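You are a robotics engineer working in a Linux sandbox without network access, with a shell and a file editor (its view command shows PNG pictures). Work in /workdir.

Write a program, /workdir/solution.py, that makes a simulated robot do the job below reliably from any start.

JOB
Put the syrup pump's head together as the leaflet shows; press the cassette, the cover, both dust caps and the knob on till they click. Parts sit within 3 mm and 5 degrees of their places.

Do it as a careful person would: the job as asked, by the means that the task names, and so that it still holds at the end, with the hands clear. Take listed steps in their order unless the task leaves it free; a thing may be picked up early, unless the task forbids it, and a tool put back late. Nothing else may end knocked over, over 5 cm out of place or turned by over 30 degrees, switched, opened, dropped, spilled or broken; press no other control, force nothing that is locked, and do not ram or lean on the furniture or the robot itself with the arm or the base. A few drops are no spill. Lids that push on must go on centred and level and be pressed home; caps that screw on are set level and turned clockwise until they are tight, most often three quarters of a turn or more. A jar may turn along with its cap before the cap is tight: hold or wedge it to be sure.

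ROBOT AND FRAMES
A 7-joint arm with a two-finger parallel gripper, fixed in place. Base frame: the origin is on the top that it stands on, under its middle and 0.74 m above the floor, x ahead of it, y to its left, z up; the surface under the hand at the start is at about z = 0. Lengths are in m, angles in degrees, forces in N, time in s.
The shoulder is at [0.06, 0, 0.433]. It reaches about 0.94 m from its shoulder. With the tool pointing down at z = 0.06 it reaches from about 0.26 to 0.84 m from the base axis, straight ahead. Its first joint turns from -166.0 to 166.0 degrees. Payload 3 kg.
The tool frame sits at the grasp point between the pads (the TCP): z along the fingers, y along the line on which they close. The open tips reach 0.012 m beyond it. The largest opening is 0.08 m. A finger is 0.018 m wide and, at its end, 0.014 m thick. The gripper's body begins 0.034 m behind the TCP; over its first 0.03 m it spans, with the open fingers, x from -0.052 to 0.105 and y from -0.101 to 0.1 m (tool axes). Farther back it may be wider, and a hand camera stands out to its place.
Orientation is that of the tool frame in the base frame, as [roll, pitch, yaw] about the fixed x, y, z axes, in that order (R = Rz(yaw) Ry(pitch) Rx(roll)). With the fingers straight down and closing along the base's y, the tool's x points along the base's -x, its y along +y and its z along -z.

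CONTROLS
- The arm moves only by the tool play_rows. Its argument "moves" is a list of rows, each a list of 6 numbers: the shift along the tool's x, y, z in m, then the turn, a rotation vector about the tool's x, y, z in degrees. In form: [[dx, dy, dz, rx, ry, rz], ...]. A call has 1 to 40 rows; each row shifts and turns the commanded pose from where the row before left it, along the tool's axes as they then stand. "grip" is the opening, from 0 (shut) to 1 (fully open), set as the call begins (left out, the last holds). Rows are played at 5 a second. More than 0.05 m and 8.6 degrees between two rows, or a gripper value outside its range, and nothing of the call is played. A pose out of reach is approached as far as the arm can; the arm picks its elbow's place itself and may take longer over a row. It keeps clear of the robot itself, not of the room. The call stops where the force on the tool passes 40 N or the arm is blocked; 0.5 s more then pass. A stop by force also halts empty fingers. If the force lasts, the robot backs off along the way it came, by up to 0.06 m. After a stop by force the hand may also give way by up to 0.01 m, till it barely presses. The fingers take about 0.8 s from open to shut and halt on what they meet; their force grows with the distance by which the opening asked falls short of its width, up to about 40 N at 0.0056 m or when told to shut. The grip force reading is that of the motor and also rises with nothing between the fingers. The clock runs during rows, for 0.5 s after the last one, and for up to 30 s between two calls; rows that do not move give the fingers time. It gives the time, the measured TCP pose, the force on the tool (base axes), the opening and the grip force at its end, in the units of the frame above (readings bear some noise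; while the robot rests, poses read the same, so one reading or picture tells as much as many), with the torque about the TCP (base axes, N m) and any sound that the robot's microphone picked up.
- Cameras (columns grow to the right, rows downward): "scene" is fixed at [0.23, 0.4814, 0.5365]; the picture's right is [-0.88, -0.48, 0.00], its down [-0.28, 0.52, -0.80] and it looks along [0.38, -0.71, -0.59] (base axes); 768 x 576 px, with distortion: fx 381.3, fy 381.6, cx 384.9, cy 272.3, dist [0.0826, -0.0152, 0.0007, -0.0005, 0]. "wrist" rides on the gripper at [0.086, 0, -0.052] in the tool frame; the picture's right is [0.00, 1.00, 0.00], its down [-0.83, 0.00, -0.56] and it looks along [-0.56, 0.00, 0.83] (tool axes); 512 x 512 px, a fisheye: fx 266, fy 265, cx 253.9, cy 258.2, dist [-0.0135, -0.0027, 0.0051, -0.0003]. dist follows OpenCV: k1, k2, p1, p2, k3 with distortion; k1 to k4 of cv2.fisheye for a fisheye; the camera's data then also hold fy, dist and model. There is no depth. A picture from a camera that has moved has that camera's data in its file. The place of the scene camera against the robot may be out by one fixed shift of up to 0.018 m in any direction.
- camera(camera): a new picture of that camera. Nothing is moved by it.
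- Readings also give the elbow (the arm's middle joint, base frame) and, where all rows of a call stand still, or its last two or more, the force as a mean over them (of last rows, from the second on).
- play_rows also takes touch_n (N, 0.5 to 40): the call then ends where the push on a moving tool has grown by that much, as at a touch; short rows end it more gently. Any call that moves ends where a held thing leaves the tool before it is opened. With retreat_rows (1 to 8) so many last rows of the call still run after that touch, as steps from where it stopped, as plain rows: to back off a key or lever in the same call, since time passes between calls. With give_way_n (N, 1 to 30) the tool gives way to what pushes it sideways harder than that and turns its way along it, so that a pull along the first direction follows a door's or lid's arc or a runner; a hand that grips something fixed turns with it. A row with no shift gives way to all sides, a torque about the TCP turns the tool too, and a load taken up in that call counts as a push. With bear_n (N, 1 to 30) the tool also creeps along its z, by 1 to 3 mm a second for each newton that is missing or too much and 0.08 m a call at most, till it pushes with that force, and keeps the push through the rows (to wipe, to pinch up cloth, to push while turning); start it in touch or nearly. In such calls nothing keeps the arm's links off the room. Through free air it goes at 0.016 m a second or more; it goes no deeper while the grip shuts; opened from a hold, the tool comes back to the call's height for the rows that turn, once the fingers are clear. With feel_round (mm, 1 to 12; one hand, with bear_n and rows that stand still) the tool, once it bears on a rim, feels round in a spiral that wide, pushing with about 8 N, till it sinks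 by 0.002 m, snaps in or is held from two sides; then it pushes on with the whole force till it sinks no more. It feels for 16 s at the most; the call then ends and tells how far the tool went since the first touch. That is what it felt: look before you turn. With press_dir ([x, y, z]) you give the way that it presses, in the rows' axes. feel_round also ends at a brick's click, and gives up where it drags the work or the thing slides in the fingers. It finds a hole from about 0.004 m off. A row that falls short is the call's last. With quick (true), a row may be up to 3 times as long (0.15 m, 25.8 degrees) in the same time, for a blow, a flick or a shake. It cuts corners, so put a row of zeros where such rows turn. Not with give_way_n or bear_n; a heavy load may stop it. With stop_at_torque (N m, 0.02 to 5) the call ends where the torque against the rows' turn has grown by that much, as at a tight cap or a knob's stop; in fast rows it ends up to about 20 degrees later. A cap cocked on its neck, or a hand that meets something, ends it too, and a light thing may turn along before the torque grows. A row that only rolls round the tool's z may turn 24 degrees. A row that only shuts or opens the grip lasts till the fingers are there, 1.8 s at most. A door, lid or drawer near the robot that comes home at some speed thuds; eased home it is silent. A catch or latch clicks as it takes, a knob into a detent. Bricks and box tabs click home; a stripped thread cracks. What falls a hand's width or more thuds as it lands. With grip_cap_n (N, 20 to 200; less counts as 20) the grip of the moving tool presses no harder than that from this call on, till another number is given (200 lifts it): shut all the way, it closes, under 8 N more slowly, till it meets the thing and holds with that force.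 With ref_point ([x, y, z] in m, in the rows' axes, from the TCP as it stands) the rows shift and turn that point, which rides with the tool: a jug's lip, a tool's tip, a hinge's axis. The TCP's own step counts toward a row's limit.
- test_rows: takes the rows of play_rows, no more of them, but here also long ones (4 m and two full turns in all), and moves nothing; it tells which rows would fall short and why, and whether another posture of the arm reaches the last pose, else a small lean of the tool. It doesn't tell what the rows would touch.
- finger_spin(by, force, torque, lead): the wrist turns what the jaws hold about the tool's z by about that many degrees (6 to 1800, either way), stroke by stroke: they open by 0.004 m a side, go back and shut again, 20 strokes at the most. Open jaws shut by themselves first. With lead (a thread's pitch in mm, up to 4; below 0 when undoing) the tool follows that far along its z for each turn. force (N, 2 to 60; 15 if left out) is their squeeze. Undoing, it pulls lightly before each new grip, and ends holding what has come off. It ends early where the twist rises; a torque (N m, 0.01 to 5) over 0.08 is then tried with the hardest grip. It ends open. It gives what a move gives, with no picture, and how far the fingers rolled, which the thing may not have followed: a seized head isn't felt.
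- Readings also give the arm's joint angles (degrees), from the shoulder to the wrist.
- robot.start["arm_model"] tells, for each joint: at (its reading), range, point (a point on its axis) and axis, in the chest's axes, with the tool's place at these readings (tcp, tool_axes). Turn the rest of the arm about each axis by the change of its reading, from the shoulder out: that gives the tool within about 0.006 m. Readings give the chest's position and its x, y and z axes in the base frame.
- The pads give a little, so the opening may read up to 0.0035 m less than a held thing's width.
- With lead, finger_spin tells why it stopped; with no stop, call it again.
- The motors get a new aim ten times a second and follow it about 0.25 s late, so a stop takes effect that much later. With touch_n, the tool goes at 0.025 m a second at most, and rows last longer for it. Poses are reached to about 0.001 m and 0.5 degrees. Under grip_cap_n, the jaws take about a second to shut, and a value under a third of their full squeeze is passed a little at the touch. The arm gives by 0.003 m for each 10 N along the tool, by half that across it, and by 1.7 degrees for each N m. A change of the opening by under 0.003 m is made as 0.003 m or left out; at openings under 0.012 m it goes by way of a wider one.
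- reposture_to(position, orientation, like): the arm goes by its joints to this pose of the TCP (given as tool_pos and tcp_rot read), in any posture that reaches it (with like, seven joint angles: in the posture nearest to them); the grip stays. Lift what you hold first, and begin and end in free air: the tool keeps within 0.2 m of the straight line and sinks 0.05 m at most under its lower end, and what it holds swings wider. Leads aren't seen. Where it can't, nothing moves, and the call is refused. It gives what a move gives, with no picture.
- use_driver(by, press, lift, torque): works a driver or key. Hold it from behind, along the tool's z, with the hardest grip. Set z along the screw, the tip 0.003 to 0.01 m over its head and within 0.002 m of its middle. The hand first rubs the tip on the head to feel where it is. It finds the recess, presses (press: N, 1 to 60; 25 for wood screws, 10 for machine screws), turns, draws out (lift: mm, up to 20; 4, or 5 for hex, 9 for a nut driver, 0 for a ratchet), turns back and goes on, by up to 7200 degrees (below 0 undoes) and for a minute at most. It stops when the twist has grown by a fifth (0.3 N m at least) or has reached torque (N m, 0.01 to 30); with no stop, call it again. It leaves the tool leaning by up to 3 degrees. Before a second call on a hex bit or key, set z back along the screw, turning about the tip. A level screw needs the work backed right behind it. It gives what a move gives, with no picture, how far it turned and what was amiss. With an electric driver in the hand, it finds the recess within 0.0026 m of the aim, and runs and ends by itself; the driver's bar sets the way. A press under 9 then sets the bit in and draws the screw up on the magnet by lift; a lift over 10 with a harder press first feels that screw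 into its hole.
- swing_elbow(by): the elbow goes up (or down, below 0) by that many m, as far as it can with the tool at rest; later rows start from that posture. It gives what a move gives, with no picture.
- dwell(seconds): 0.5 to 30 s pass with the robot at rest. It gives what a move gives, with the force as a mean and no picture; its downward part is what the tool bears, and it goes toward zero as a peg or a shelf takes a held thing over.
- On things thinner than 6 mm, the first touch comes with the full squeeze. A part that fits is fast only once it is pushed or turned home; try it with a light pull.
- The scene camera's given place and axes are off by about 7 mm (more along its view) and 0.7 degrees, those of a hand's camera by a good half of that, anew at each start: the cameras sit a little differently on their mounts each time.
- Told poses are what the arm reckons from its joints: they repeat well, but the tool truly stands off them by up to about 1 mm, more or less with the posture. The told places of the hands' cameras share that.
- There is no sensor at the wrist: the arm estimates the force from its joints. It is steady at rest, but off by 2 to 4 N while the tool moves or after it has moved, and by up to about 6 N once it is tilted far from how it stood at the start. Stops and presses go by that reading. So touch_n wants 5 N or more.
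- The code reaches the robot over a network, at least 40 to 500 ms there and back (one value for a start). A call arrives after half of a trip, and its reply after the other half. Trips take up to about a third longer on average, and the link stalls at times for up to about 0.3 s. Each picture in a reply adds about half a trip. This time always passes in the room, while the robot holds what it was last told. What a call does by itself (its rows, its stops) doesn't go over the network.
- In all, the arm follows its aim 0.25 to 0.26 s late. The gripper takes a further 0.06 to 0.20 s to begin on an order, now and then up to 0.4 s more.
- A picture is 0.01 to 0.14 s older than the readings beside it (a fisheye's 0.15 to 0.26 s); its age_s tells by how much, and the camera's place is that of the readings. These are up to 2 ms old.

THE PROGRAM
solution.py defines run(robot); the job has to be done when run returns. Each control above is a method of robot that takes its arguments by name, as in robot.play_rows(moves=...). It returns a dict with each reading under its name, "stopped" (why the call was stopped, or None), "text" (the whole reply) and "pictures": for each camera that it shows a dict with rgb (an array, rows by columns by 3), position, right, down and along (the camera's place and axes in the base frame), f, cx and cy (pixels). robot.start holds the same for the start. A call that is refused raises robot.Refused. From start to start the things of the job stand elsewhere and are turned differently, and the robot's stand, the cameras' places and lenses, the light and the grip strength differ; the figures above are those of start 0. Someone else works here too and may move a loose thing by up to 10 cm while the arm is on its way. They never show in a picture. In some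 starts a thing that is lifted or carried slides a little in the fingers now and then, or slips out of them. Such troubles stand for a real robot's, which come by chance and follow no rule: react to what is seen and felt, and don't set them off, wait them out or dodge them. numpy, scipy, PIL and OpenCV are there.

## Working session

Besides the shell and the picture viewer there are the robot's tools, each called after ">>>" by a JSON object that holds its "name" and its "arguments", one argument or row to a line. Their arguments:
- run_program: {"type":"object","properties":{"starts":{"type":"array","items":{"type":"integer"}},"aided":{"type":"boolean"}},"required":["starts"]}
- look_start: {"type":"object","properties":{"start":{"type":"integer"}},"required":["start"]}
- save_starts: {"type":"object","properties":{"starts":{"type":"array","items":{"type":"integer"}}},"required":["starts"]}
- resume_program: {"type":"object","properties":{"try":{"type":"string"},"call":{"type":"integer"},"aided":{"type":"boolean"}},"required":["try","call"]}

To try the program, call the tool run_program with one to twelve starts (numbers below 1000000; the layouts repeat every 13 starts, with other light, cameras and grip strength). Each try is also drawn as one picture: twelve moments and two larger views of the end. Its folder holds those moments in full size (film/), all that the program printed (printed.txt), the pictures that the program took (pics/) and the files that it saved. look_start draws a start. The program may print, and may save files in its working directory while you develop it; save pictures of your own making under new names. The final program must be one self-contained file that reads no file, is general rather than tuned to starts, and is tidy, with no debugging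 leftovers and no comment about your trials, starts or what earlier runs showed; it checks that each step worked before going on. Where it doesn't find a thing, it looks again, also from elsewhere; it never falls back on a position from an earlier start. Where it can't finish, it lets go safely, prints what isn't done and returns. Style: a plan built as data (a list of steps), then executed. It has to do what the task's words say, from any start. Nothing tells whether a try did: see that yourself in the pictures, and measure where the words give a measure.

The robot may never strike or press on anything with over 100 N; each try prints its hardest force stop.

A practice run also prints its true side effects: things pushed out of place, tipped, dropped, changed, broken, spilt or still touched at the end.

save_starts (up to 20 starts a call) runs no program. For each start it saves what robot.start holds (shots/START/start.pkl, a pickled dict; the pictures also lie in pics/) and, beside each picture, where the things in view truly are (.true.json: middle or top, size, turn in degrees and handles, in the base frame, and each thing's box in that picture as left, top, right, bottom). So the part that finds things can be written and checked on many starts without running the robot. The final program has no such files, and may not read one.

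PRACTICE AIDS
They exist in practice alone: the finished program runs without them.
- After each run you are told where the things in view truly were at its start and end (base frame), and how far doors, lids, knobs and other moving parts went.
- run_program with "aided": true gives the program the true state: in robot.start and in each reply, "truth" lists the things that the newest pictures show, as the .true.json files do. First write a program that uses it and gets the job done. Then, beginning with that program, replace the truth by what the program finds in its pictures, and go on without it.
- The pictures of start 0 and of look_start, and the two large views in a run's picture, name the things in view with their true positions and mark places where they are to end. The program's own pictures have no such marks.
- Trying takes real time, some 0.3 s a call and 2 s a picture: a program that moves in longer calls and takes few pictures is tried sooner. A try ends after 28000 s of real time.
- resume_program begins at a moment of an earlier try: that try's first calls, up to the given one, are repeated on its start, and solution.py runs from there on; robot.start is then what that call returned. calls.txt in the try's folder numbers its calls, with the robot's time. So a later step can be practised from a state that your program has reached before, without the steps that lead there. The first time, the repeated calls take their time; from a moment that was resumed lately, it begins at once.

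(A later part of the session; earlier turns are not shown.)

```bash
            guess = flat(*tile[:2], self.support(tile) + kind.stands_at, yaw_of(self.drive))
            hits.append(search(view, kind.shape, guess, shifts, kind.grain, yaws, tinted=True))
        for score, guess in sorted(hits, key=lambda hit: -hit[0])[:14]:
            if score < 0.2 or any(apart(guess, part.pose) < kind.radius for part in found):
                continue
            pose = home_in(view, kind.shape, guess, 1.5 * kind.grain, kind.yaw_step / 2, others)
            pose = self.right_way_round(view, kind, pose, others)
            whole = len(kind.shape.outline(apply(inv(pose), view.eye))[0])
            shown = len(visible_edges(view, kind.shape, pose, others)[0]) / whole
            quality = agreement(view, kind.shape, pose, others) * min(1.0, shown / 0.7)
            print('   hit', kind.name, round(score, 2), pz(pose), round(quality, 2), round(shown, 2)) if VERBOSE else 0  #D
            if quality > 0.5:
                found.append(Part(kind, pose, quality))
        return found

    def right_way_round(self, view, kind, pose, others):
        """Of the turns at which a part looks much the same, the one that the picture favours, or else the drive's."""
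        if not kind.period:
            return pose
        options = [pose @ flat(yaw=yaw) for yaw in np.arange(0, 360, kind.period)]
        return max(options, key=lambda option: kind.keyed * agreement(view, kind.shape, option, others)
                   + 0.012 * (abs(wrap(yaw_of(option) - yaw_of(self.drive))) < 45))

    def update(self, view, kinds, around, radius, margin=130.0):
        """Puts what the view shows round a point, up to `margin` beyond the mat, in place of what was known there."""
        tiles = disc_of_shifts(radius, TILE) + (*around[:2], 0)
        tiles = tiles[np.all(np.abs(apply(inv(self.mat), tiles)[:, :2]) < MAT_HALF + margin, axis=1)]
        tiles[:, 2] = [self.support(tile) + 15 for tile in tiles]
        tiles = tiles[view.sees(tiles, self.assembly()[:1])]
        for kind in sorted(set(kinds), key=lambda kind: -kind.radius):
            found = self.spot(view, kind, tiles)
            for part in [part for part in self.loose if part.kind is kind]:
                rim = apply(part.pose, disc_of_shifts(kind.radius, kind.radius) + 15 * UP)
                in_sight = norm(part.pose[:2, 3] - around[:2]) < radius - TILE / 2 and view.sees(rim, self.assembly()).all()
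                if in_sight or any(apart(part.pose, new.pose) < kind.radius + 4 for new in found):
                    self.loose.remove(part)
            self.loose += found
E
echo "v_core v_fit v_parts v_arm v_bench" > dev/order.txt
sed -i 's/^exec(compile/VERBOSE=True\nexec(compile/; s/visible_edges(v,shape,pose,\[\*others,\*v.occluders\])/visible_edges(v,shape,pose,others)/' dev/lib.py
cat > /tmp/a.py <<'E'
import sys,json,time; sys.path.insert(0,'/workdir/dev')
import lib
from lib import *
lib.VERBOSE=False
for s in range(33):
    st=pickle.load(open(f'/workdir/shots/{s}/start.pkl','rb'))
    v=View(st['pictures']['scene']); T=json.load(open(f'/workdir/shots/{s}/pics/000_scene.true.json')); T=T if isinstance(T,list) else T['things']
    d=[t for t in T if t['name']=='pump drive'][0]; M=flat(d['centre'][0]*1000,d['centre'][1]*1000,10,d['yaw'])@flat(0,-60)
    m=find_mat(v,0.5); print(s,None if m is None else ((m-M)[:2,3].round(),round(wrap(yaw_of(m)-d['yaw'],180),1)),end='; ')
print()
R=Run('/workdir/runs/005_start5')
b=Bench(); b.mat=flat(500,-52,10,179); b.drive=flat(520.1,-124.6,72.3,179.05)
corr,off=pickle.load(open(R.f[5],'rb'))['corr'],pickle.load(open(R.f[5],'rb'))['off']
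lib.VERBOSE=True
for i in (1,2,4):
    v=load1(R.f[i],corr,off); t=time.time(); print(i,find_drive(load1(R.f[i]),b.mat) is not None,time.time()-t)
for i in (1,4,5,47):
    v=load1(R.f[i],corr,off); t=time.time(); print('view',i)
    b.update(v,[s.kind for s in PLAN],v.eye,330,margin=0); print(time.time()-t)
    print([(p.kind.name,p.pose[:3,3].round().tolist(),round(yaw_of(p.pose))) for p in b.loose])
E
python3 /tmp/a.py
```

```text
0 (array([18., -1.]), np.float64(-0.5)); 1 (array([-1., 23.]), np.float64(1.1)); 2 (array([18.,  7.]), np.float64(-1.0)); 3 (array([-23.,  15.]), np.float64(0.0)); 4 (array([-18.,  22.]), np.float64(-0.0)); 5 (array([-9.,  8.]), np.float64(0.1)); 6 (array([12., -8.]), np.float64(0.4)); 7 (array([-3., -4.]), np.float64(0.1)); 8 (array([10., -5.]), np.float64(-0.5)); 9 (array([-12.,   6.]), np.float64(-0.5)); 10 (array([-7.,  5.]), np.float64(0.5)); 11 (array([12.,  7.]), np.float64(0.9)); 12 (array([16., 19.]), np.float64(0.6)); 13 (array([18., -7.]), np.float64(-1.8)); 14 (array([-15.,  20.]), np.float64(1.2)); 15 (array([ 4., -7.]), np.float64(-1.0)); 16 (array([7., 3.]), np.float64(0.0)); 17 (array([-0., 20.]), np.float64(-0.7)); 18 (array([-5.,  3.]), np.float64(-0.0)); 19 (array([-0.,  4.]), np.float64(0.0)); 20 (array([14., 11.]), np.float64(0.3)); 21 (array([-2., -3.]), np.float64(-0.4)); 22 (array([ 1., -7.]), np.float64(0.6)); 23 (array([-21.,   5.]), np.float64(-0.3)); 24 (array([2., 9.]), np.float64(1.0)); 25 (array([29., -6.]), np.float64(-0.5)); 26 (array([-9., 32.]), np.float64(-0.0)); 27 (array([-12.,  21.]), np.float64(0.4)); 28 (array([-1.,  5.]), np.float64(-1.0)); 29 (array([-2., 28.]), np.float64(0.8)); 30 (array([-16.,   4.]), np.float64(-0.8)); 31 (array([  6., -23.]), np.float64(-0.7)); 32 (array([-14.,  -1.]), np.float64(-0.9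)); 
  drive (518.77 -130.23 70.51 yaw 178.81 tilt 0.00) 1.0
  drive (536.52 -70.08 72.21 yaw -92.09 tilt 0.00) 0.11
  drive (481.00 -91.81 70.71 yaw 0.15 tilt 0.00) 0.31
  drive (515.89 -107.61 72.14 yaw 87.92 tilt 0.00) 0.09
1 True 0.521435022354126
  drive (487.65 -90.85 71.74 yaw 0.42 tilt 0.00) 0.34
  drive (520.21 -106.82 71.93 yaw 89.86 tilt 0.00) 0.19
  drive (525.85 -127.42 69.98 yaw 178.71 tilt 0.00) 1.0
  drive (544.35 -71.44 72.15 yaw -89.24 tilt 0.00) 0.11
2 True 0.5277047157287598
  drive (479.82 -85.77 72.01 yaw -0.54 tilt 0.00) 0.27
  drive (450.37 -99.50 72.14 yaw 88.74 tilt 0.00) 0.1
  drive (515.66 -123.20 69.99 yaw 178.60 tilt 0.00) 0.99
  drive (487.05 -61.59 73.94 yaw -94.23 tilt 0.00) 0.19
4 True 0.5359270572662354
view 1
   hit cassette 0.27 (342.30 -125.60 9.83 yaw -131.77 tilt 0.00) 0.31 0.91
   hit cassette 0.25 (346.46 -123.99 9.39 yaw -127.12 tilt 0.00) 0.26 0.87
   hit rotor 0.56 (673.76 -115.06 9.79 yaw 179.15 tilt 0.00) 0.85 1.0
   hit star plate 0.35 (303.91 -123.83 14.48 yaw 33.19 tilt 0.00) 0.34 1.0
   hit star plate 0.33 (304.20 -123.41 14.65 yaw -57.13 tilt 0.00) 0.32 1.0
   hit star plate 0.31 (324.57 -126.74 14.10 yaw -168.04 tilt 0.00) 0.37 1.0
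   hit star plate 0.28 (277.82 -64.03 14.52 yaw -135.86 tilt 0.00) 0.36 0.73
   hit star plate 0.28 (431.88 -165.02 75.89 yaw 136.74 tilt 0.00) 0.23 1.0
   hit star plate 0.27 (297.09 -77.48 14.67 yaw -170.24 tilt 0.00) 0.28 1.0
   hit star plate 0.26 (439.49 -150.05 77.00 yaw -138.03 tilt 0.00) 0.24 0.96
   hit star plate 0.26 (763.75 -127.22 14.72 yaw 138.91 tilt 0.00) 0.29 0.58
   hit star plate 0.26 (413.56 -164.59 76.55 yaw -136.32 tilt 0.00) 0.25 1.0
   hit star plate 0.25 (229.23 -151.95 14.95 yaw -87.62 tilt 0.00) 0.26 0.95
   hit star plate 0.25 (323.44 -113.66 14.57 yaw -110.30 tilt 0.00) 0.34 1.0
   hit star plate 0.25 (254.36 -157.37 14.46 yaw -151.81 tilt 0.00) 0.28 1.0
   hit star plate 0.24 (272.39 -157.34 14.00 yaw 91.59 tilt 0.00) 0.38 1.0
   hit star plate 0.23 (287.50 -142.15 14.76 yaw -82.08 tilt 0.00) 0.3 1.0
   hit knob 0.67 (330.03 -124.50 9.79 yaw 179.05 tilt 0.00) 0.52 1.0
   hit knob 0.59 (516.95 -119.06 71.49 yaw 179.05 tilt 0.00) 0.44 0.81
   hit knob 0.55 (745.29 -125.84 9.95 yaw 179.05 tilt 0.00) 0.66 0.84
   hit knob 0.5 (432.26 -142.57 72.61 yaw 179.05 tilt 0.00) 0.53 1.0
   hit knob 0.46 (382.88 -113.40 72.14 yaw 179.05 tilt 0.00) 0.33 1.0
   hit knob 0.33 (274.59 -133.72 10.08 yaw 179.05 tilt 0.00) 0.42 1.0
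   hit knob 0.33 (322.77 -142.23 10.12 yaw 179.05 tilt 0.00) 0.44 1.0
   hit knob 0.32 (594.44 -12.14 9.92 yaw 179.05 tilt 0.00) 0.37 0.66
   hit knob 0.32 (569.44 -136.12 72.28 yaw 179.05 tilt 0.00) 0.26 0.83
   hit knob 0.31 (294.54 -59.95 10.16 yaw 179.05 tilt 0.00) 0.41 1.0
   hit knob 0.3 (308.61 -117.11 9.93 yaw 179.05 tilt 0.00) 0.28 1.0
   hit cover 0.37 (666.59 -116.35 10.03 yaw 179.05 tilt 0.00) 0.33 0.84
   hit cover 0.36 (595.80 -104.31 73.50 yaw 179.05 tilt 0.00) 0.53 1.0
   hit cover 0.33 (662.68 -122.05 10.04 yaw 179.05 tilt 0.00) 0.59 0.69
   hit cover 0.3 (594.02 -93.36 72.21 yaw 179.05 tilt 0.00) 0.31 1.0
   hit cover 0.3 (655.42 -127.79 9.58 yaw 179.05 tilt 0.00) 0.32 0.95
   hit cover 0.29 (650.25 -124.69 10.27 yaw 179.05 tilt 0.00) 0.49 0.95
   hit cover 0.26 (681.71 -118.56 9.95 yaw 179.05 tilt 0.00) 0.36 0.55
   hit cover 0.22 (656.14 -91.80 9.86 yaw 179.05 tilt 0.00) 0.36 0.92
   hit roller 0.53 (382.84 -110.18 72.65 yaw 179.05 tilt 0.00) 0.43 1.0
   hit roller 0.5 (331.15 -125.12 10.00 yaw 179.05 tilt 0.00) 0.0 0.0
   hit roller 0.42 (333.35 -122.62 10.00 yaw 179.05 tilt 0.00) 0.0 0.06
   hit roller 0.4 (518.26 -118.58 72.30 yaw 179.05 tilt 0.00) 0.46 0.66
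   hit roller 0.39 (289.77 -64.01 9.76 yaw 179.05 tilt 0.00) 0.42 1.0
   hit roller 0.38 (289.75 -64.06 9.79 yaw 179.05 tilt 0.00) 0.43 1.0
   hit roller 0.37 (516.78 -124.22 71.87 yaw 179.05 tilt 0.00) 0.32 0.58
   hit roller 0.34 (324.66 -135.64 9.77 yaw 179.05 tilt 0.00) 0.34 0.52
   hit roller 0.34 (746.75 -128.42 10.00 yaw 179.05 tilt 0.00) 0.0 0.0
   hit roller 0.32 (330.15 -67.57 9.95 yaw 179.05 tilt 0.00) 0.36 1.0
   hit roller 0.31 (295.85 -64.53 9.68 yaw 179.05 tilt 0.00) 0.62 1.0
   hit roller 0.31 (595.03 -11.78 9.71 yaw 179.05 tilt 0.00) 0.42 0.89
   hit roller 0.31 (491.07 -55.30 71.72 yaw 179.05 tilt 0.00) 0.42 0.72
   hit roller 0.31 (435.45 -143.82 72.30 yaw 179.05 tilt 0.00) 0.0 0.0
   hit red cap 0.34 (302.35 -64.65 9.99 yaw 179.05 tilt 0.00) 0.53 0.78
   hit red cap 0.25 (546.35 -55.03 72.05 yaw 179.05 tilt 0.00) 0.38 0.75
   hit yellow cap 0.34 (261.08 -85.79 10.03 yaw 179.05 tilt 0.00) 0.54 1.0
   hit yellow cap 0.29 (278.35 -146.77 9.86 yaw 179.05 tilt 0.00) 0.53 1.0
   hit yellow cap 0.24 (261.37 -114.27 10.00 yaw 179.05 tilt 0.00) 0.54 1.0
   hit yellow cap 0.24 (272.04 -155.60 9.84 yaw 179.05 tilt 0.00) 0.54 1.0
   hit yellow cap 0.24 (262.35 -102.25 10.04 yaw 179.05 tilt 0.00) 0.52 1.0
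   hit yellow cap 0.21 (293.47 -144.60 10.10 yaw 179.05 tilt 0.00) 0.32 1.0
8.272021532058716
[('rotor', [674.0, -115.0, 10.0], 179), ('knob', [330.0, -124.0, 10.0], 179), ('knob', [745.0, -126.0, 10.0], 179), ('knob', [432.0, -143.0, 73.0], 179), ('cover', [596.0, -104.0, 73.0], 179), ('cover', [663.0, -122.0, 10.0], 179), ('roller', [296.0, -65.0, 10.0], 179), ('red cap', [302.0, -65.0, 10.0], 179), ('yellow cap', [261.0, -86.0, 10.0], 179), ('yellow cap', [278.0, -147.0, 10.0], 179), ('yellow cap', [261.0, -114.0, 10.0], 179), ('yellow cap', [272.0, -156.0, 10.0], 179), ('yellow cap', [262.0, -102.0, 10.0], 179)]
view 4
   hit cassette 0.7 (292.14 -118.94 9.37 yaw 179.17 tilt 0.00) 0.92 1.0
   hit star plate 0.41 (206.18 -118.41 14.50 yaw 138.53 tilt 0.00) 0.0 0.02
   hit star plate 0.38 (197.25 -132.56 14.01 yaw -172.45 tilt 0.00) 0.11 0.27
   hit star plate 0.38 (296.40 -122.73 14.68 yaw -138.93 tilt 0.00) 0.16 0.21
   hit star plate 0.35 (236.79 -126.32 14.50 yaw -165.32 tilt 0.00) 0.0 0.0
   hit star plate 0.33 (272.09 -141.33 14.73 yaw -146.70 tilt 0.00) 0.2 0.31
   hit star plate 0.33 (236.79 -125.78 14.50 yaw -165.32 tilt 0.00) 0.0 0.01
   hit star plate 0.33 (300.33 -136.39 14.63 yaw 178.06 tilt 0.00) 0.15 0.19
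   hit star plate 0.33 (219.68 -83.99 14.50 yaw -162.72 tilt 0.00) 0.0 0.04
   hit star plate 0.33 (318.68 -120.94 14.36 yaw -178.86 tilt 0.00) 0.09 0.14
   hit star plate 0.32 (261.74 -86.47 14.27 yaw -87.77 tilt 0.00) 0.25 0.32
   hit star plate 0.31 (241.48 -83.08 13.75 yaw -45.19 tilt 0.00) 0.07 0.11
   hit star plate 0.31 (307.15 -135.44 14.44 yaw -75.79 tilt 0.00) 0.12 0.17
   hit star plate 0.31 (286.73 -85.12 14.45 yaw -94.37 tilt 0.00) 0.2 0.29
   hit star plate 0.29 (416.82 -147.08 76.07 yaw 134.65 tilt 0.00) 0.32 1.0
   hit knob 0.64 (326.41 -120.95 10.00 yaw 179.05 tilt 0.00) 0.0 0.0
   hit knob 0.54 (522.76 -122.68 71.99 yaw 179.05 tilt 0.00) 0.51 0.94
   hit knob 0.51 (461.76 21.31 10.33 yaw 179.05 tilt 0.00) 0.74 1.0
   hit knob 0.5 (286.51 21.05 10.00 yaw 179.05 tilt 0.00) 0.0 0.0
   hit knob 0.49 (275.26 -89.99 10.09 yaw 179.05 tilt 0.00) 0.68 1.0
   hit knob 0.47 (202.56 -119.08 10.00 yaw 179.05 tilt 0.00) 0.0 0.03
   hit knob 0.47 (438.35 -146.85 72.50 yaw 179.05 tilt 0.00) 0.54 1.0
   hit knob 0.42 (301.67 -119.21 9.95 yaw 179.05 tilt 0.00) 0.46 0.46
   hit knob 0.41 (194.42 -69.81 9.86 yaw 179.05 tilt 0.00) 0.51 0.97
   hit knob 0.41 (196.08 -46.10 9.63 yaw 179.05 tilt 0.00) 0.49 0.94
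   hit knob 0.4 (222.11 -83.25 10.00 yaw 179.05 tilt 0.00) 0.0 0.19
   hit knob 0.39 (193.47 -29.97 10.08 yaw 179.05 tilt 0.00) 0.64 1.0
   hit roller 0.49 (604.62 -4.20 9.14 yaw 179.05 tilt 0.00) 0.86 0.69
   hit roller 0.48 (325.31 -120.95 10.00 yaw 179.05 tilt 0.00) 0.0 0.0
   hit roller 0.42 (222.11 -81.05 10.00 yaw 179.05 tilt 0.00) 0.0 0.0
   hit roller 0.39 (207.49 -62.35 9.70 yaw 179.05 tilt 0.00) 0.02 0.12
   hit roller 0.39 (392.91 -117.80 71.42 yaw 179.05 tilt 0.00) 0.57 0.84
   hit roller 0.39 (432.66 -148.09 72.30 yaw 179.05 tilt 0.00) 0.0 0.11
   hit roller 0.38 (202.01 -118.75 10.00 yaw 179.05 tilt 0.00) 0.0 0.0
   hit roller 0.38 (282.11 -59.85 10.00 yaw 179.05 tilt 0.00) 0.0 0.0
   hit roller 0.37 (261.11 -87.59 10.00 yaw 179.05 tilt 0.00) 0.13 0.18
   hit roller 0.36 (519.91 -122.05 72.30 yaw 179.05 tilt 0.00) 0.0 0.0
   hit roller 0.36 (430.71 -148.70 72.25 yaw 179.05 tilt 0.00) 0.13 0.16
   hit roller 0.35 (277.52 -58.97 10.00 yaw 179.05 tilt 0.00) 0.0 0.06
   hit roller 0.35 (308.51 -118.75 10.00 yaw 179.05 tilt 0.00) 0.0 0.0
   hit roller 0.33 (308.81 -150.95 10.00 yaw 179.05 tilt 0.00) 0.0 0.03
   hit red cap 0.64 (325.42 25.56 9.13 yaw 179.05 tilt 0.00) 0.95 1.0
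   hit red cap 0.31 (552.00 -59.52 72.23 yaw 179.05 tilt 0.00) 0.39 0.75
   hit red cap 0.3 (297.51 -57.65 10.00 yaw 179.05 tilt 0.00) 0.0 0.1
   hit red cap 0.3 (341.53 16.34 10.02 yaw 179.05 tilt 0.00) 0.33 1.0
   hit red cap 0.24 (307.71 -60.95 10.00 yaw 179.05 tilt 0.00) 0.0 0.0
   hit red cap 0.23 (296.41 -65.65 10.00 yaw 179.05 tilt 0.00) 0.0 0.0
   hit yellow cap 0.66 (380.34 24.65 9.25 yaw 179.05 tilt 0.00) 0.96 1.0
   hit yellow cap 0.31 (226.51 -65.65 10.00 yaw 179.05 tilt 0.00) 0.0 0.0
   hit yellow cap 0.31 (226.51 -65.35 10.00 yaw 179.05 tilt 0.00) 0.0 0.0
   hit yellow cap 0.29 (267.73 -139.12 10.06 yaw 179.05 tilt 0.00) 0.35 0.53
   hit yellow cap 0.29 (251.01 -83.25 10.00 yaw 179.05 tilt 0.00) 0.0 0.0
   hit yellow cap 0.26 (285.51 -139.11 9.78 yaw 179.05 tilt 0.00) 0.27 0.5
   hit yellow cap 0.25 (261.09 -102.92 10.20 yaw 179.05 tilt 0.00) 0.18 0.47
   hit yellow cap 0.22 (248.51 -103.35 10.00 yaw 179.05 tilt 0.00) 0.0 0.0
9.083678245544434
[('rotor', [674.0, -115.0, 10.0], 179), ('knob', [745.0, -126.0, 10.0], 179), ('cover', [596.0, -104.0, 73.0], 179), ('cover', [663.0, -122.0, 10.0], 179), ('cassette', [292.0, -119.0, 9.0], 179), ('knob', [523.0, -123.0, 72.0], 179), ('knob', [462.0, 21.0, 10.0], 179), ('knob', [275.0, -90.0, 10.0], 179), ('knob', [438.0, -147.0, 73.0], 179), ('knob', [194.0, -70.0, 10.0], 179), ('knob', [193.0, -30.0, 10.0], 179), ('roller', [605.0, -4.0, 9.0], 179), ('roller', [393.0, -118.0, 71.0], 179), ('red cap', [325.0, 26.0, 9.0], 179), ('yellow cap', [380.0, 25.0, 9.0], 179)]
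view 5
   hit rotor 0.54 (673.22 -114.73 9.72 yaw 178.54 tilt 0.00) 0.77 0.81
   hit star plate 0.7 (768.82 -116.11 17.32 yaw 179.04 tilt 0.00) 0.78 1.0
   hit star plate 0.31 (547.11 -62.86 76.14 yaw -136.30 tilt 0.00) 0.21 0.89
   hit star plate 0.28 (703.35 81.46 14.21 yaw -136.25 tilt 0.00) 0.22 0.61
   hit star plate 0.28 (761.88 86.56 13.85 yaw -156.43 tilt 0.00) 0.17 0.42
   hit star plate 0.28 (683.64 84.87 14.33 yaw -136.33 tilt 0.00) 0.21 0.94
   hit star plate 0.26 (460.29 22.69 14.47 yaw 141.35 tilt 0.00) 0.33 0.56
   hit star plate 0.25 (827.86 77.10 14.55 yaw -137.68 tilt 0.00) 0.23 1.0
   hit star plate 0.24 (806.27 84.60 14.32 yaw 150.67 tilt 0.00) 0.19 0.85
   hit star plate 0.24 (590.81 90.32 14.52 yaw -118.74 tilt 0.00) 0.14 0.43
   hit star plate 0.23 (449.90 24.40 14.06 yaw 172.65 tilt 0.00) 0.29 0.53
   hit star plate 0.23 (449.81 24.42 14.01 yaw 172.48 tilt 0.00) 0.29 0.53
   hit star plate 0.23 (546.70 -48.78 77.24 yaw -46.40 tilt 0.00) 0.26 1.0
   hit star plate 0.23 (478.84 5.22 14.29 yaw 46.94 tilt 0.00) 0.16 0.19
   hit knob 0.52 (459.61 24.11 10.36 yaw 179.05 tilt 0.00) 0.78 1.0
   hit knob 0.5 (607.58 -2.44 9.76 yaw 179.05 tilt 0.00) 0.35 1.0
   hit knob 0.49 (607.56 -2.37 9.78 yaw 179.05 tilt 0.00) 0.32 1.0
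   hit knob 0.46 (781.21 70.88 10.04 yaw 179.05 tilt 0.00) 0.46 0.63
   hit knob 0.46 (772.00 -6.89 10.14 yaw 179.05 tilt 0.00) 0.26 1.0
   hit knob 0.44 (657.55 -6.63 9.87 yaw 179.05 tilt 0.00) 0.4 1.0
   hit knob 0.44 (657.56 -6.65 9.86 yaw 179.05 tilt 0.00) 0.37 1.0
   hit knob 0.43 (696.48 80.24 9.88 yaw 179.05 tilt 0.00) 0.55 0.89
   hit knob 0.42 (716.74 -8.55 9.76 yaw 179.05 tilt 0.00) 0.4 1.0
   hit knob 0.41 (749.47 -127.14 9.66 yaw 179.05 tilt 0.00) 0.58 1.0
   hit knob 0.41 (565.94 -62.13 72.35 yaw 179.05 tilt 0.00) 0.35 1.0
   hit knob 0.4 (569.14 81.02 10.18 yaw 179.05 tilt 0.00) 0.54 0.54
   hit cover 0.38 (677.13 -105.64 10.04 yaw 179.05 tilt 0.00) 0.39 0.51
   hit cover 0.32 (686.18 -119.51 10.07 yaw 179.05 tilt 0.00) 0.18 0.49
   hit cover 0.31 (672.29 -131.25 10.20 yaw 179.05 tilt 0.00) 0.35 0.73
   hit cover 0.29 (686.04 -120.75 9.94 yaw 179.05 tilt 0.00) 0.14 0.52
   hit cover 0.27 (660.10 -115.13 9.89 yaw 179.05 tilt 0.00) 0.3 0.6
   hit roller 0.69 (770.17 -6.11 8.87 yaw 179.05 tilt 0.00) 0.91 1.0
   hit roller 0.69 (660.11 -5.15 9.99 yaw 179.05 tilt 0.00) 0.91 1.0
   hit roller 0.68 (714.98 -5.26 9.21 yaw 179.05 tilt 0.00) 0.85 1.0
   hit roller 0.62 (604.66 -3.32 9.45 yaw 179.05 tilt 0.00) 0.93 1.0
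   hit roller 0.39 (749.76 -130.28 10.00 yaw 179.05 tilt 0.00) 0.0 0.0
   hit roller 0.38 (750.58 -104.11 9.90 yaw 179.05 tilt 0.00) 0.3 1.0
   hit roller 0.35 (777.56 -104.40 9.53 yaw 179.05 tilt 0.00) 0.48 0.73
   hit roller 0.35 (776.73 -130.44 9.69 yaw 179.05 tilt 0.00) 0.39 0.77
   hit roller 0.33 (718.36 87.42 10.00 yaw 179.05 tilt 0.00) 0.0 0.0
6.5269012451171875
[('cassette', [292.0, -119.0, 9.0], 179), ('knob', [523.0, -123.0, 72.0], 179), ('knob', [275.0, -90.0, 10.0], 179), ('knob', [438.0, -147.0, 73.0], 179), ('knob', [194.0, -70.0, 10.0], 179), ('knob', [193.0, -30.0, 10.0], 179), ('roller', [393.0, -118.0, 71.0], 179), ('red cap', [325.0, 26.0, 9.0], 179), ('yellow cap', [380.0, 25.0, 9.0], 179), ('rotor', [673.0, -115.0, 10.0], 179), ('star plate', [769.0, -116.0, 17.0], 179), ('knob', [460.0, 24.0, 10.0], 179), ('knob', [696.0, 80.0, 10.0], 179), ('knob', [749.0, -127.0, 10.0], 179), ('knob', [569.0, 81.0, 10.0], 179), ('roller', [770.0, -6.0, 9.0], 179), ('roller', [660.0, -5.0, 10.0], 179), ('roller', [715.0, -5.0, 9.0], 179), ('roller', [605.0, -3.0, 9.0], 179)]
view 47
   hit cassette 0.65 (292.83 -118.85 9.66 yaw 179.10 tilt 0.00) 0.91 1.0
   hit star plate 0.33 (223.60 -112.96 14.50 yaw 138.53 tilt 0.00) 0.0 0.0
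   hit star plate 0.29 (221.23 -107.99 14.32 yaw 155.92 tilt 0.00) 0.0 0.12
   hit star plate 0.28 (245.73 -141.56 14.49 yaw -152.75 tilt 0.00) 0.03 0.09
   hit star plate 0.28 (237.03 -83.45 14.50 yaw 179.05 tilt 0.00) 0.0 0.0
   hit star plate 0.28 (224.76 -115.90 14.50 yaw 146.35 tilt 0.00) 0.0 0.02
   hit star plate 0.26 (275.81 98.98 14.70 yaw 162.67 tilt 0.00) 0.34 1.0
   hit star plate 0.25 (236.42 -73.58 14.50 yaw 179.05 tilt 0.00) 0.0 0.01
   hit star plate 0.25 (261.41 -149.98 14.32 yaw -43.08 tilt 0.00) 0.16 0.31
   hit star plate 0.24 (175.43 32.93 14.49 yaw 134.34 tilt 0.00) 0.34 1.0
   hit star plate 0.24 (292.94 96.29 14.63 yaw -142.14 tilt 0.00) 0.37 1.0
   hit star plate 0.24 (400.81 -159.33 14.56 yaw -138.97 tilt 0.00) 0.15 0.36
   hit star plate 0.24 (171.62 91.58 14.20 yaw 148.35 tilt 0.00) 0.3 1.0
   hit star plate 0.23 (400.04 -170.15 14.53 yaw -139.18 tilt 0.00) 0.15 0.39
   hit star plate 0.23 (175.80 44.61 14.44 yaw 134.51 tilt 0.00) 0.33 1.0
   hit knob 0.55 (213.89 -116.67 10.00 yaw 179.05 tilt 0.00) 0.0 0.03
   hit knob 0.41 (184.06 -79.67 10.04 yaw 179.05 tilt 0.00) 0.27 0.91
   hit knob 0.4 (164.09 -182.17 10.00 yaw 179.05 tilt 0.00) 0.0 0.0
   hit knob 0.39 (341.59 -119.97 10.00 yaw 179.05 tilt 0.00) 0.04 0.14
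   hit knob 0.38 (353.57 82.96 10.11 yaw 179.05 tilt 0.00) 0.32 0.61
   hit knob 0.38 (249.39 -78.67 10.00 yaw 179.05 tilt 0.00) 0.0 0.0
   hit knob 0.36 (250.49 -83.37 10.00 yaw 179.05 tilt 0.00) 0.02 0.13
   hit knob 0.36 (325.33 -138.06 10.02 yaw 179.05 tilt 0.00) 0.2 0.31
   hit knob 0.36 (286.41 87.28 10.03 yaw 179.05 tilt 0.00) 0.54 1.0
   hit knob 0.35 (164.09 -163.17 10.00 yaw 179.05 tilt 0.00) 0.0 0.0
   hit knob 0.34 (308.29 -61.07 10.00 yaw 179.05 tilt 0.00) 0.0 0.0
   hit knob 0.33 (350.07 -118.78 9.96 yaw 179.05 tilt 0.00) 0.54 0.59
   hit knob 0.31 (400.68 -191.17 9.96 yaw 179.05 tilt 0.00) 0.36 0.36
   hit cover 0.67 (234.99 27.33 9.46 yaw 179.05 tilt 0.00) 0.95 1.0
   hit cover 0.25 (246.15 15.77 10.03 yaw 179.05 tilt 0.00) 0.36 1.0
   hit roller 0.49 (211.69 -118.87 10.00 yaw 179.05 tilt 0.00) 0.0 0.0
   hit roller 0.39 (299.69 -154.58 9.85 yaw 179.05 tilt 0.00) 0.2 0.2
   hit roller 0.35 (306.09 -55.57 10.00 yaw 179.05 tilt 0.00) 0.0 0.0
   hit roller 0.35 (400.33 -168.28 9.90 yaw 179.05 tilt 0.00) 0.31 0.32
   hit roller 0.35 (283.79 -162.07 10.00 yaw 179.05 tilt 0.00) 0.0 0.06
   hit roller 0.34 (341.59 -118.87 10.00 yaw 179.05 tilt 0.00) 0.0 0.0
   hit roller 0.34 (232.89 -75.37 10.00 yaw 179.05 tilt 0.00) 0.0 0.02
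   hit roller 0.32 (344.09 -119.97 10.00 yaw 179.05 tilt 0.00) 0.0 0.0
   hit roller 0.32 (401.32 -153.13 9.95 yaw 179.05 tilt 0.00) 0.29 0.31
   hit roller 0.29 (233.99 -77.87 10.00 yaw 179.05 tilt 0.00) 0.0 0.0
   hit roller 0.28 (314.09 -147.77 10.00 yaw 179.05 tilt 0.00) 0.0 0.01
   hit roller 0.27 (314.09 -54.47 10.00 yaw 179.05 tilt 0.00) 0.0 0.07
   hit roller 0.27 (257.77 -82.49 10.07 yaw 179.05 tilt 0.00) 0.12 0.26
   hit roller 0.23 (160.48 -159.71 10.30 yaw 179.05 tilt 0.00) 0.14 0.36
   hit red cap 0.7 (325.28 25.28 8.98 yaw 179.05 tilt 0.00) 0.95 1.0
   hit red cap 0.33 (331.31 10.82 10.09 yaw 179.05 tilt 0.00) 0.33 1.0
   hit red cap 0.28 (312.69 -61.07 10.00 yaw 179.05 tilt 0.00) 0.0 0.0
   hit red cap 0.26 (316.29 -57.77 10.00 yaw 179.05 tilt 0.00) 0.0 0.0
   hit yellow cap 0.62 (380.04 24.21 9.30 yaw 179.05 tilt 0.00) 0.96 1.0
   hit yellow cap 0.29 (281.60 -151.83 9.92 yaw 179.05 tilt 0.00) 0.4 0.51
   hit yellow cap 0.29 (238.39 -61.07 10.00 yaw 179.05 tilt 0.00) 0.0 0.0
   hit yellow cap 0.28 (287.09 -146.71 10.14 yaw 179.05 tilt 0.00) 0.58 0.67
   hit yellow cap 0.23 (379.95 8.57 10.42 yaw 179.05 tilt 0.00) 0.29 1.0
   hit yellow cap 0.2 (264.45 -85.86 9.88 yaw 179.05 tilt 0.00) 0.37 0.87
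6.762433767318726
[('knob', [523.0, -123.0, 72.0], 179), ('knob', [438.0, -147.0, 73.0], 179), ('rotor', [673.0, -115.0, 10.0], 179), ('star plate', [769.0, -116.0, 17.0], 179), ('knob', [460.0, 24.0, 10.0], 179), ('knob', [696.0, 80.0, 10.0], 179), ('knob', [749.0, -127.0, 10.0], 179), ('knob', [569.0, 81.0, 10.0], 179), ('roller', [770.0, -6.0, 9.0], 179), ('roller', [660.0, -5.0, 10.0], 179), ('roller', [715.0, -5.0, 9.0], 179), ('roller', [605.0, -3.0, 9.0], 179), ('cassette', [293.0, -119.0, 10.0], 179), ('knob', [286.0, 87.0, 10.0], 179), ('knob', [350.0, -119.0, 10.0], 179), ('cover', [235.0, 27.0, 9.0], 179), ('red cap', [325.0, 25.0, 9.0], 179), ('yellow cap', [380.0, 24.0, 9.0], 179), ('yellow cap', [287.0, -147.0, 10.0], 179)]
```

```bash
cd /workdir; ls -la . dev dev/old; cat dev/order.txt
```

```text
.:
total 1880
drwxr-xr-x  7 agent agent    4096 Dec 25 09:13 .
drwxr-xr-x 22 root  root     4096 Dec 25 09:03 ..
drwxr-xr-x  3 agent agent    4096 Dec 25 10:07 dev
-rw-r--r--  1 agent agent 1231335 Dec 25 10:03 m1.png
-rw-r--r--  1 agent agent  624133 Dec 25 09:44 m2.png
drwxr-xr-x  2 agent agent    4096 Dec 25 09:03 pics
drwxr-xr-x  7 agent agent    4096 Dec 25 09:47 runs
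drwxr-xr-x 35 agent agent    4096 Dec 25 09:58 shots
-rw-r--r--  1 agent agent   27349 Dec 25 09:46 solution.py
drwxr-xr-x  3 agent agent    4096 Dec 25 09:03 start0
-rw-r--r--  1 agent agent     587 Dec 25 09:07 tab.py

dev:
total 88
drwxr-xr-x 3 agent agent  4096 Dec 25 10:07 .
drwxr-xr-x 7 agent agent  4096 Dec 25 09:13 ..
-rw-r--r-- 1 agent agent  3266 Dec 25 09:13 base.py
-rw-r--r-- 1 agent agent  2271 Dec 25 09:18 cam.py
-rw-r--r-- 1 agent agent  1442 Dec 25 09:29 debug.py
-rw-r--r-- 1 agent agent   184 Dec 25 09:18 h5.npy
-rw-r--r-- 1 agent agent   176 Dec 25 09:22 h5b.npy
-rw-r--r-- 1 agent agent  2039 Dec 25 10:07 lib.py
-rw-r--r-- 1 agent agent  3396 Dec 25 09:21 mfit.py
drwxr-xr-x 2 agent agent  4096 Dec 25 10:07 old
-rw-r--r-- 1 agent agent    35 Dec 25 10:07 order.txt
-rw-r--r-- 1 agent agent  5742 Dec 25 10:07 v_arm.py
-rw-r--r-- 1 agent agent  7153 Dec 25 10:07 v_bench.py
-rw-r--r-- 1 agent agent 11667 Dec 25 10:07 v_core.py
-rw-r--r-- 1 agent agent  6014 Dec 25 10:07 v_fit.py
-rw-r--r-- 1 agent agent  7382 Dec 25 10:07 v_parts.py

dev/old:
total 88
drwxr-xr-x 2 agent agent  4096 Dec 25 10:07 .
drwxr-xr-x 3 agent agent  4096 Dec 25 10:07 ..
-rw-r--r-- 1 agent agent  2499 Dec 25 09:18 ba0.py
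-rw-r--r-- 1 agent agent  2431 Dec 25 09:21 d1.py
-rw-r--r-- 1 agent agent  2943 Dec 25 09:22 d2.py
-rw-r--r-- 1 agent agent  1485 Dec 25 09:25 d3.py
-rw-r--r-- 1 agent agent  1442 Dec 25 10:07 debug.py
-rw-r--r-- 1 agent agent  1022 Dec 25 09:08 e1.py
-rw-r--r-- 1 agent agent  2652 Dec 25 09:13 e2.py
-rw-r--r-- 1 agent agent  8164 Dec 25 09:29 e3.py
-rw-r--r-- 1 agent agent  5306 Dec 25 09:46 e4.py
-rw-r--r-- 1 agent agent   859 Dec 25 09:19 m1.py
-rw-r--r-- 1 agent agent   611 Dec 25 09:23 t1.py
-rw-r--r-- 1 agent agent  2208 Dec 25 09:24 t2.py
-rw-r--r-- 1 agent agent  3118 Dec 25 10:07 v_arm.py
-rw-r--r-- 1 agent agent 10112 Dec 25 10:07 v_core.py
-rw-r--r-- 1 agent agent  3520 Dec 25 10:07 v_fit.py
-rw-r--r-- 1 agent agent  3851 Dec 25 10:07 v_parts.py
v_core v_fit v_parts v_arm v_bench
```

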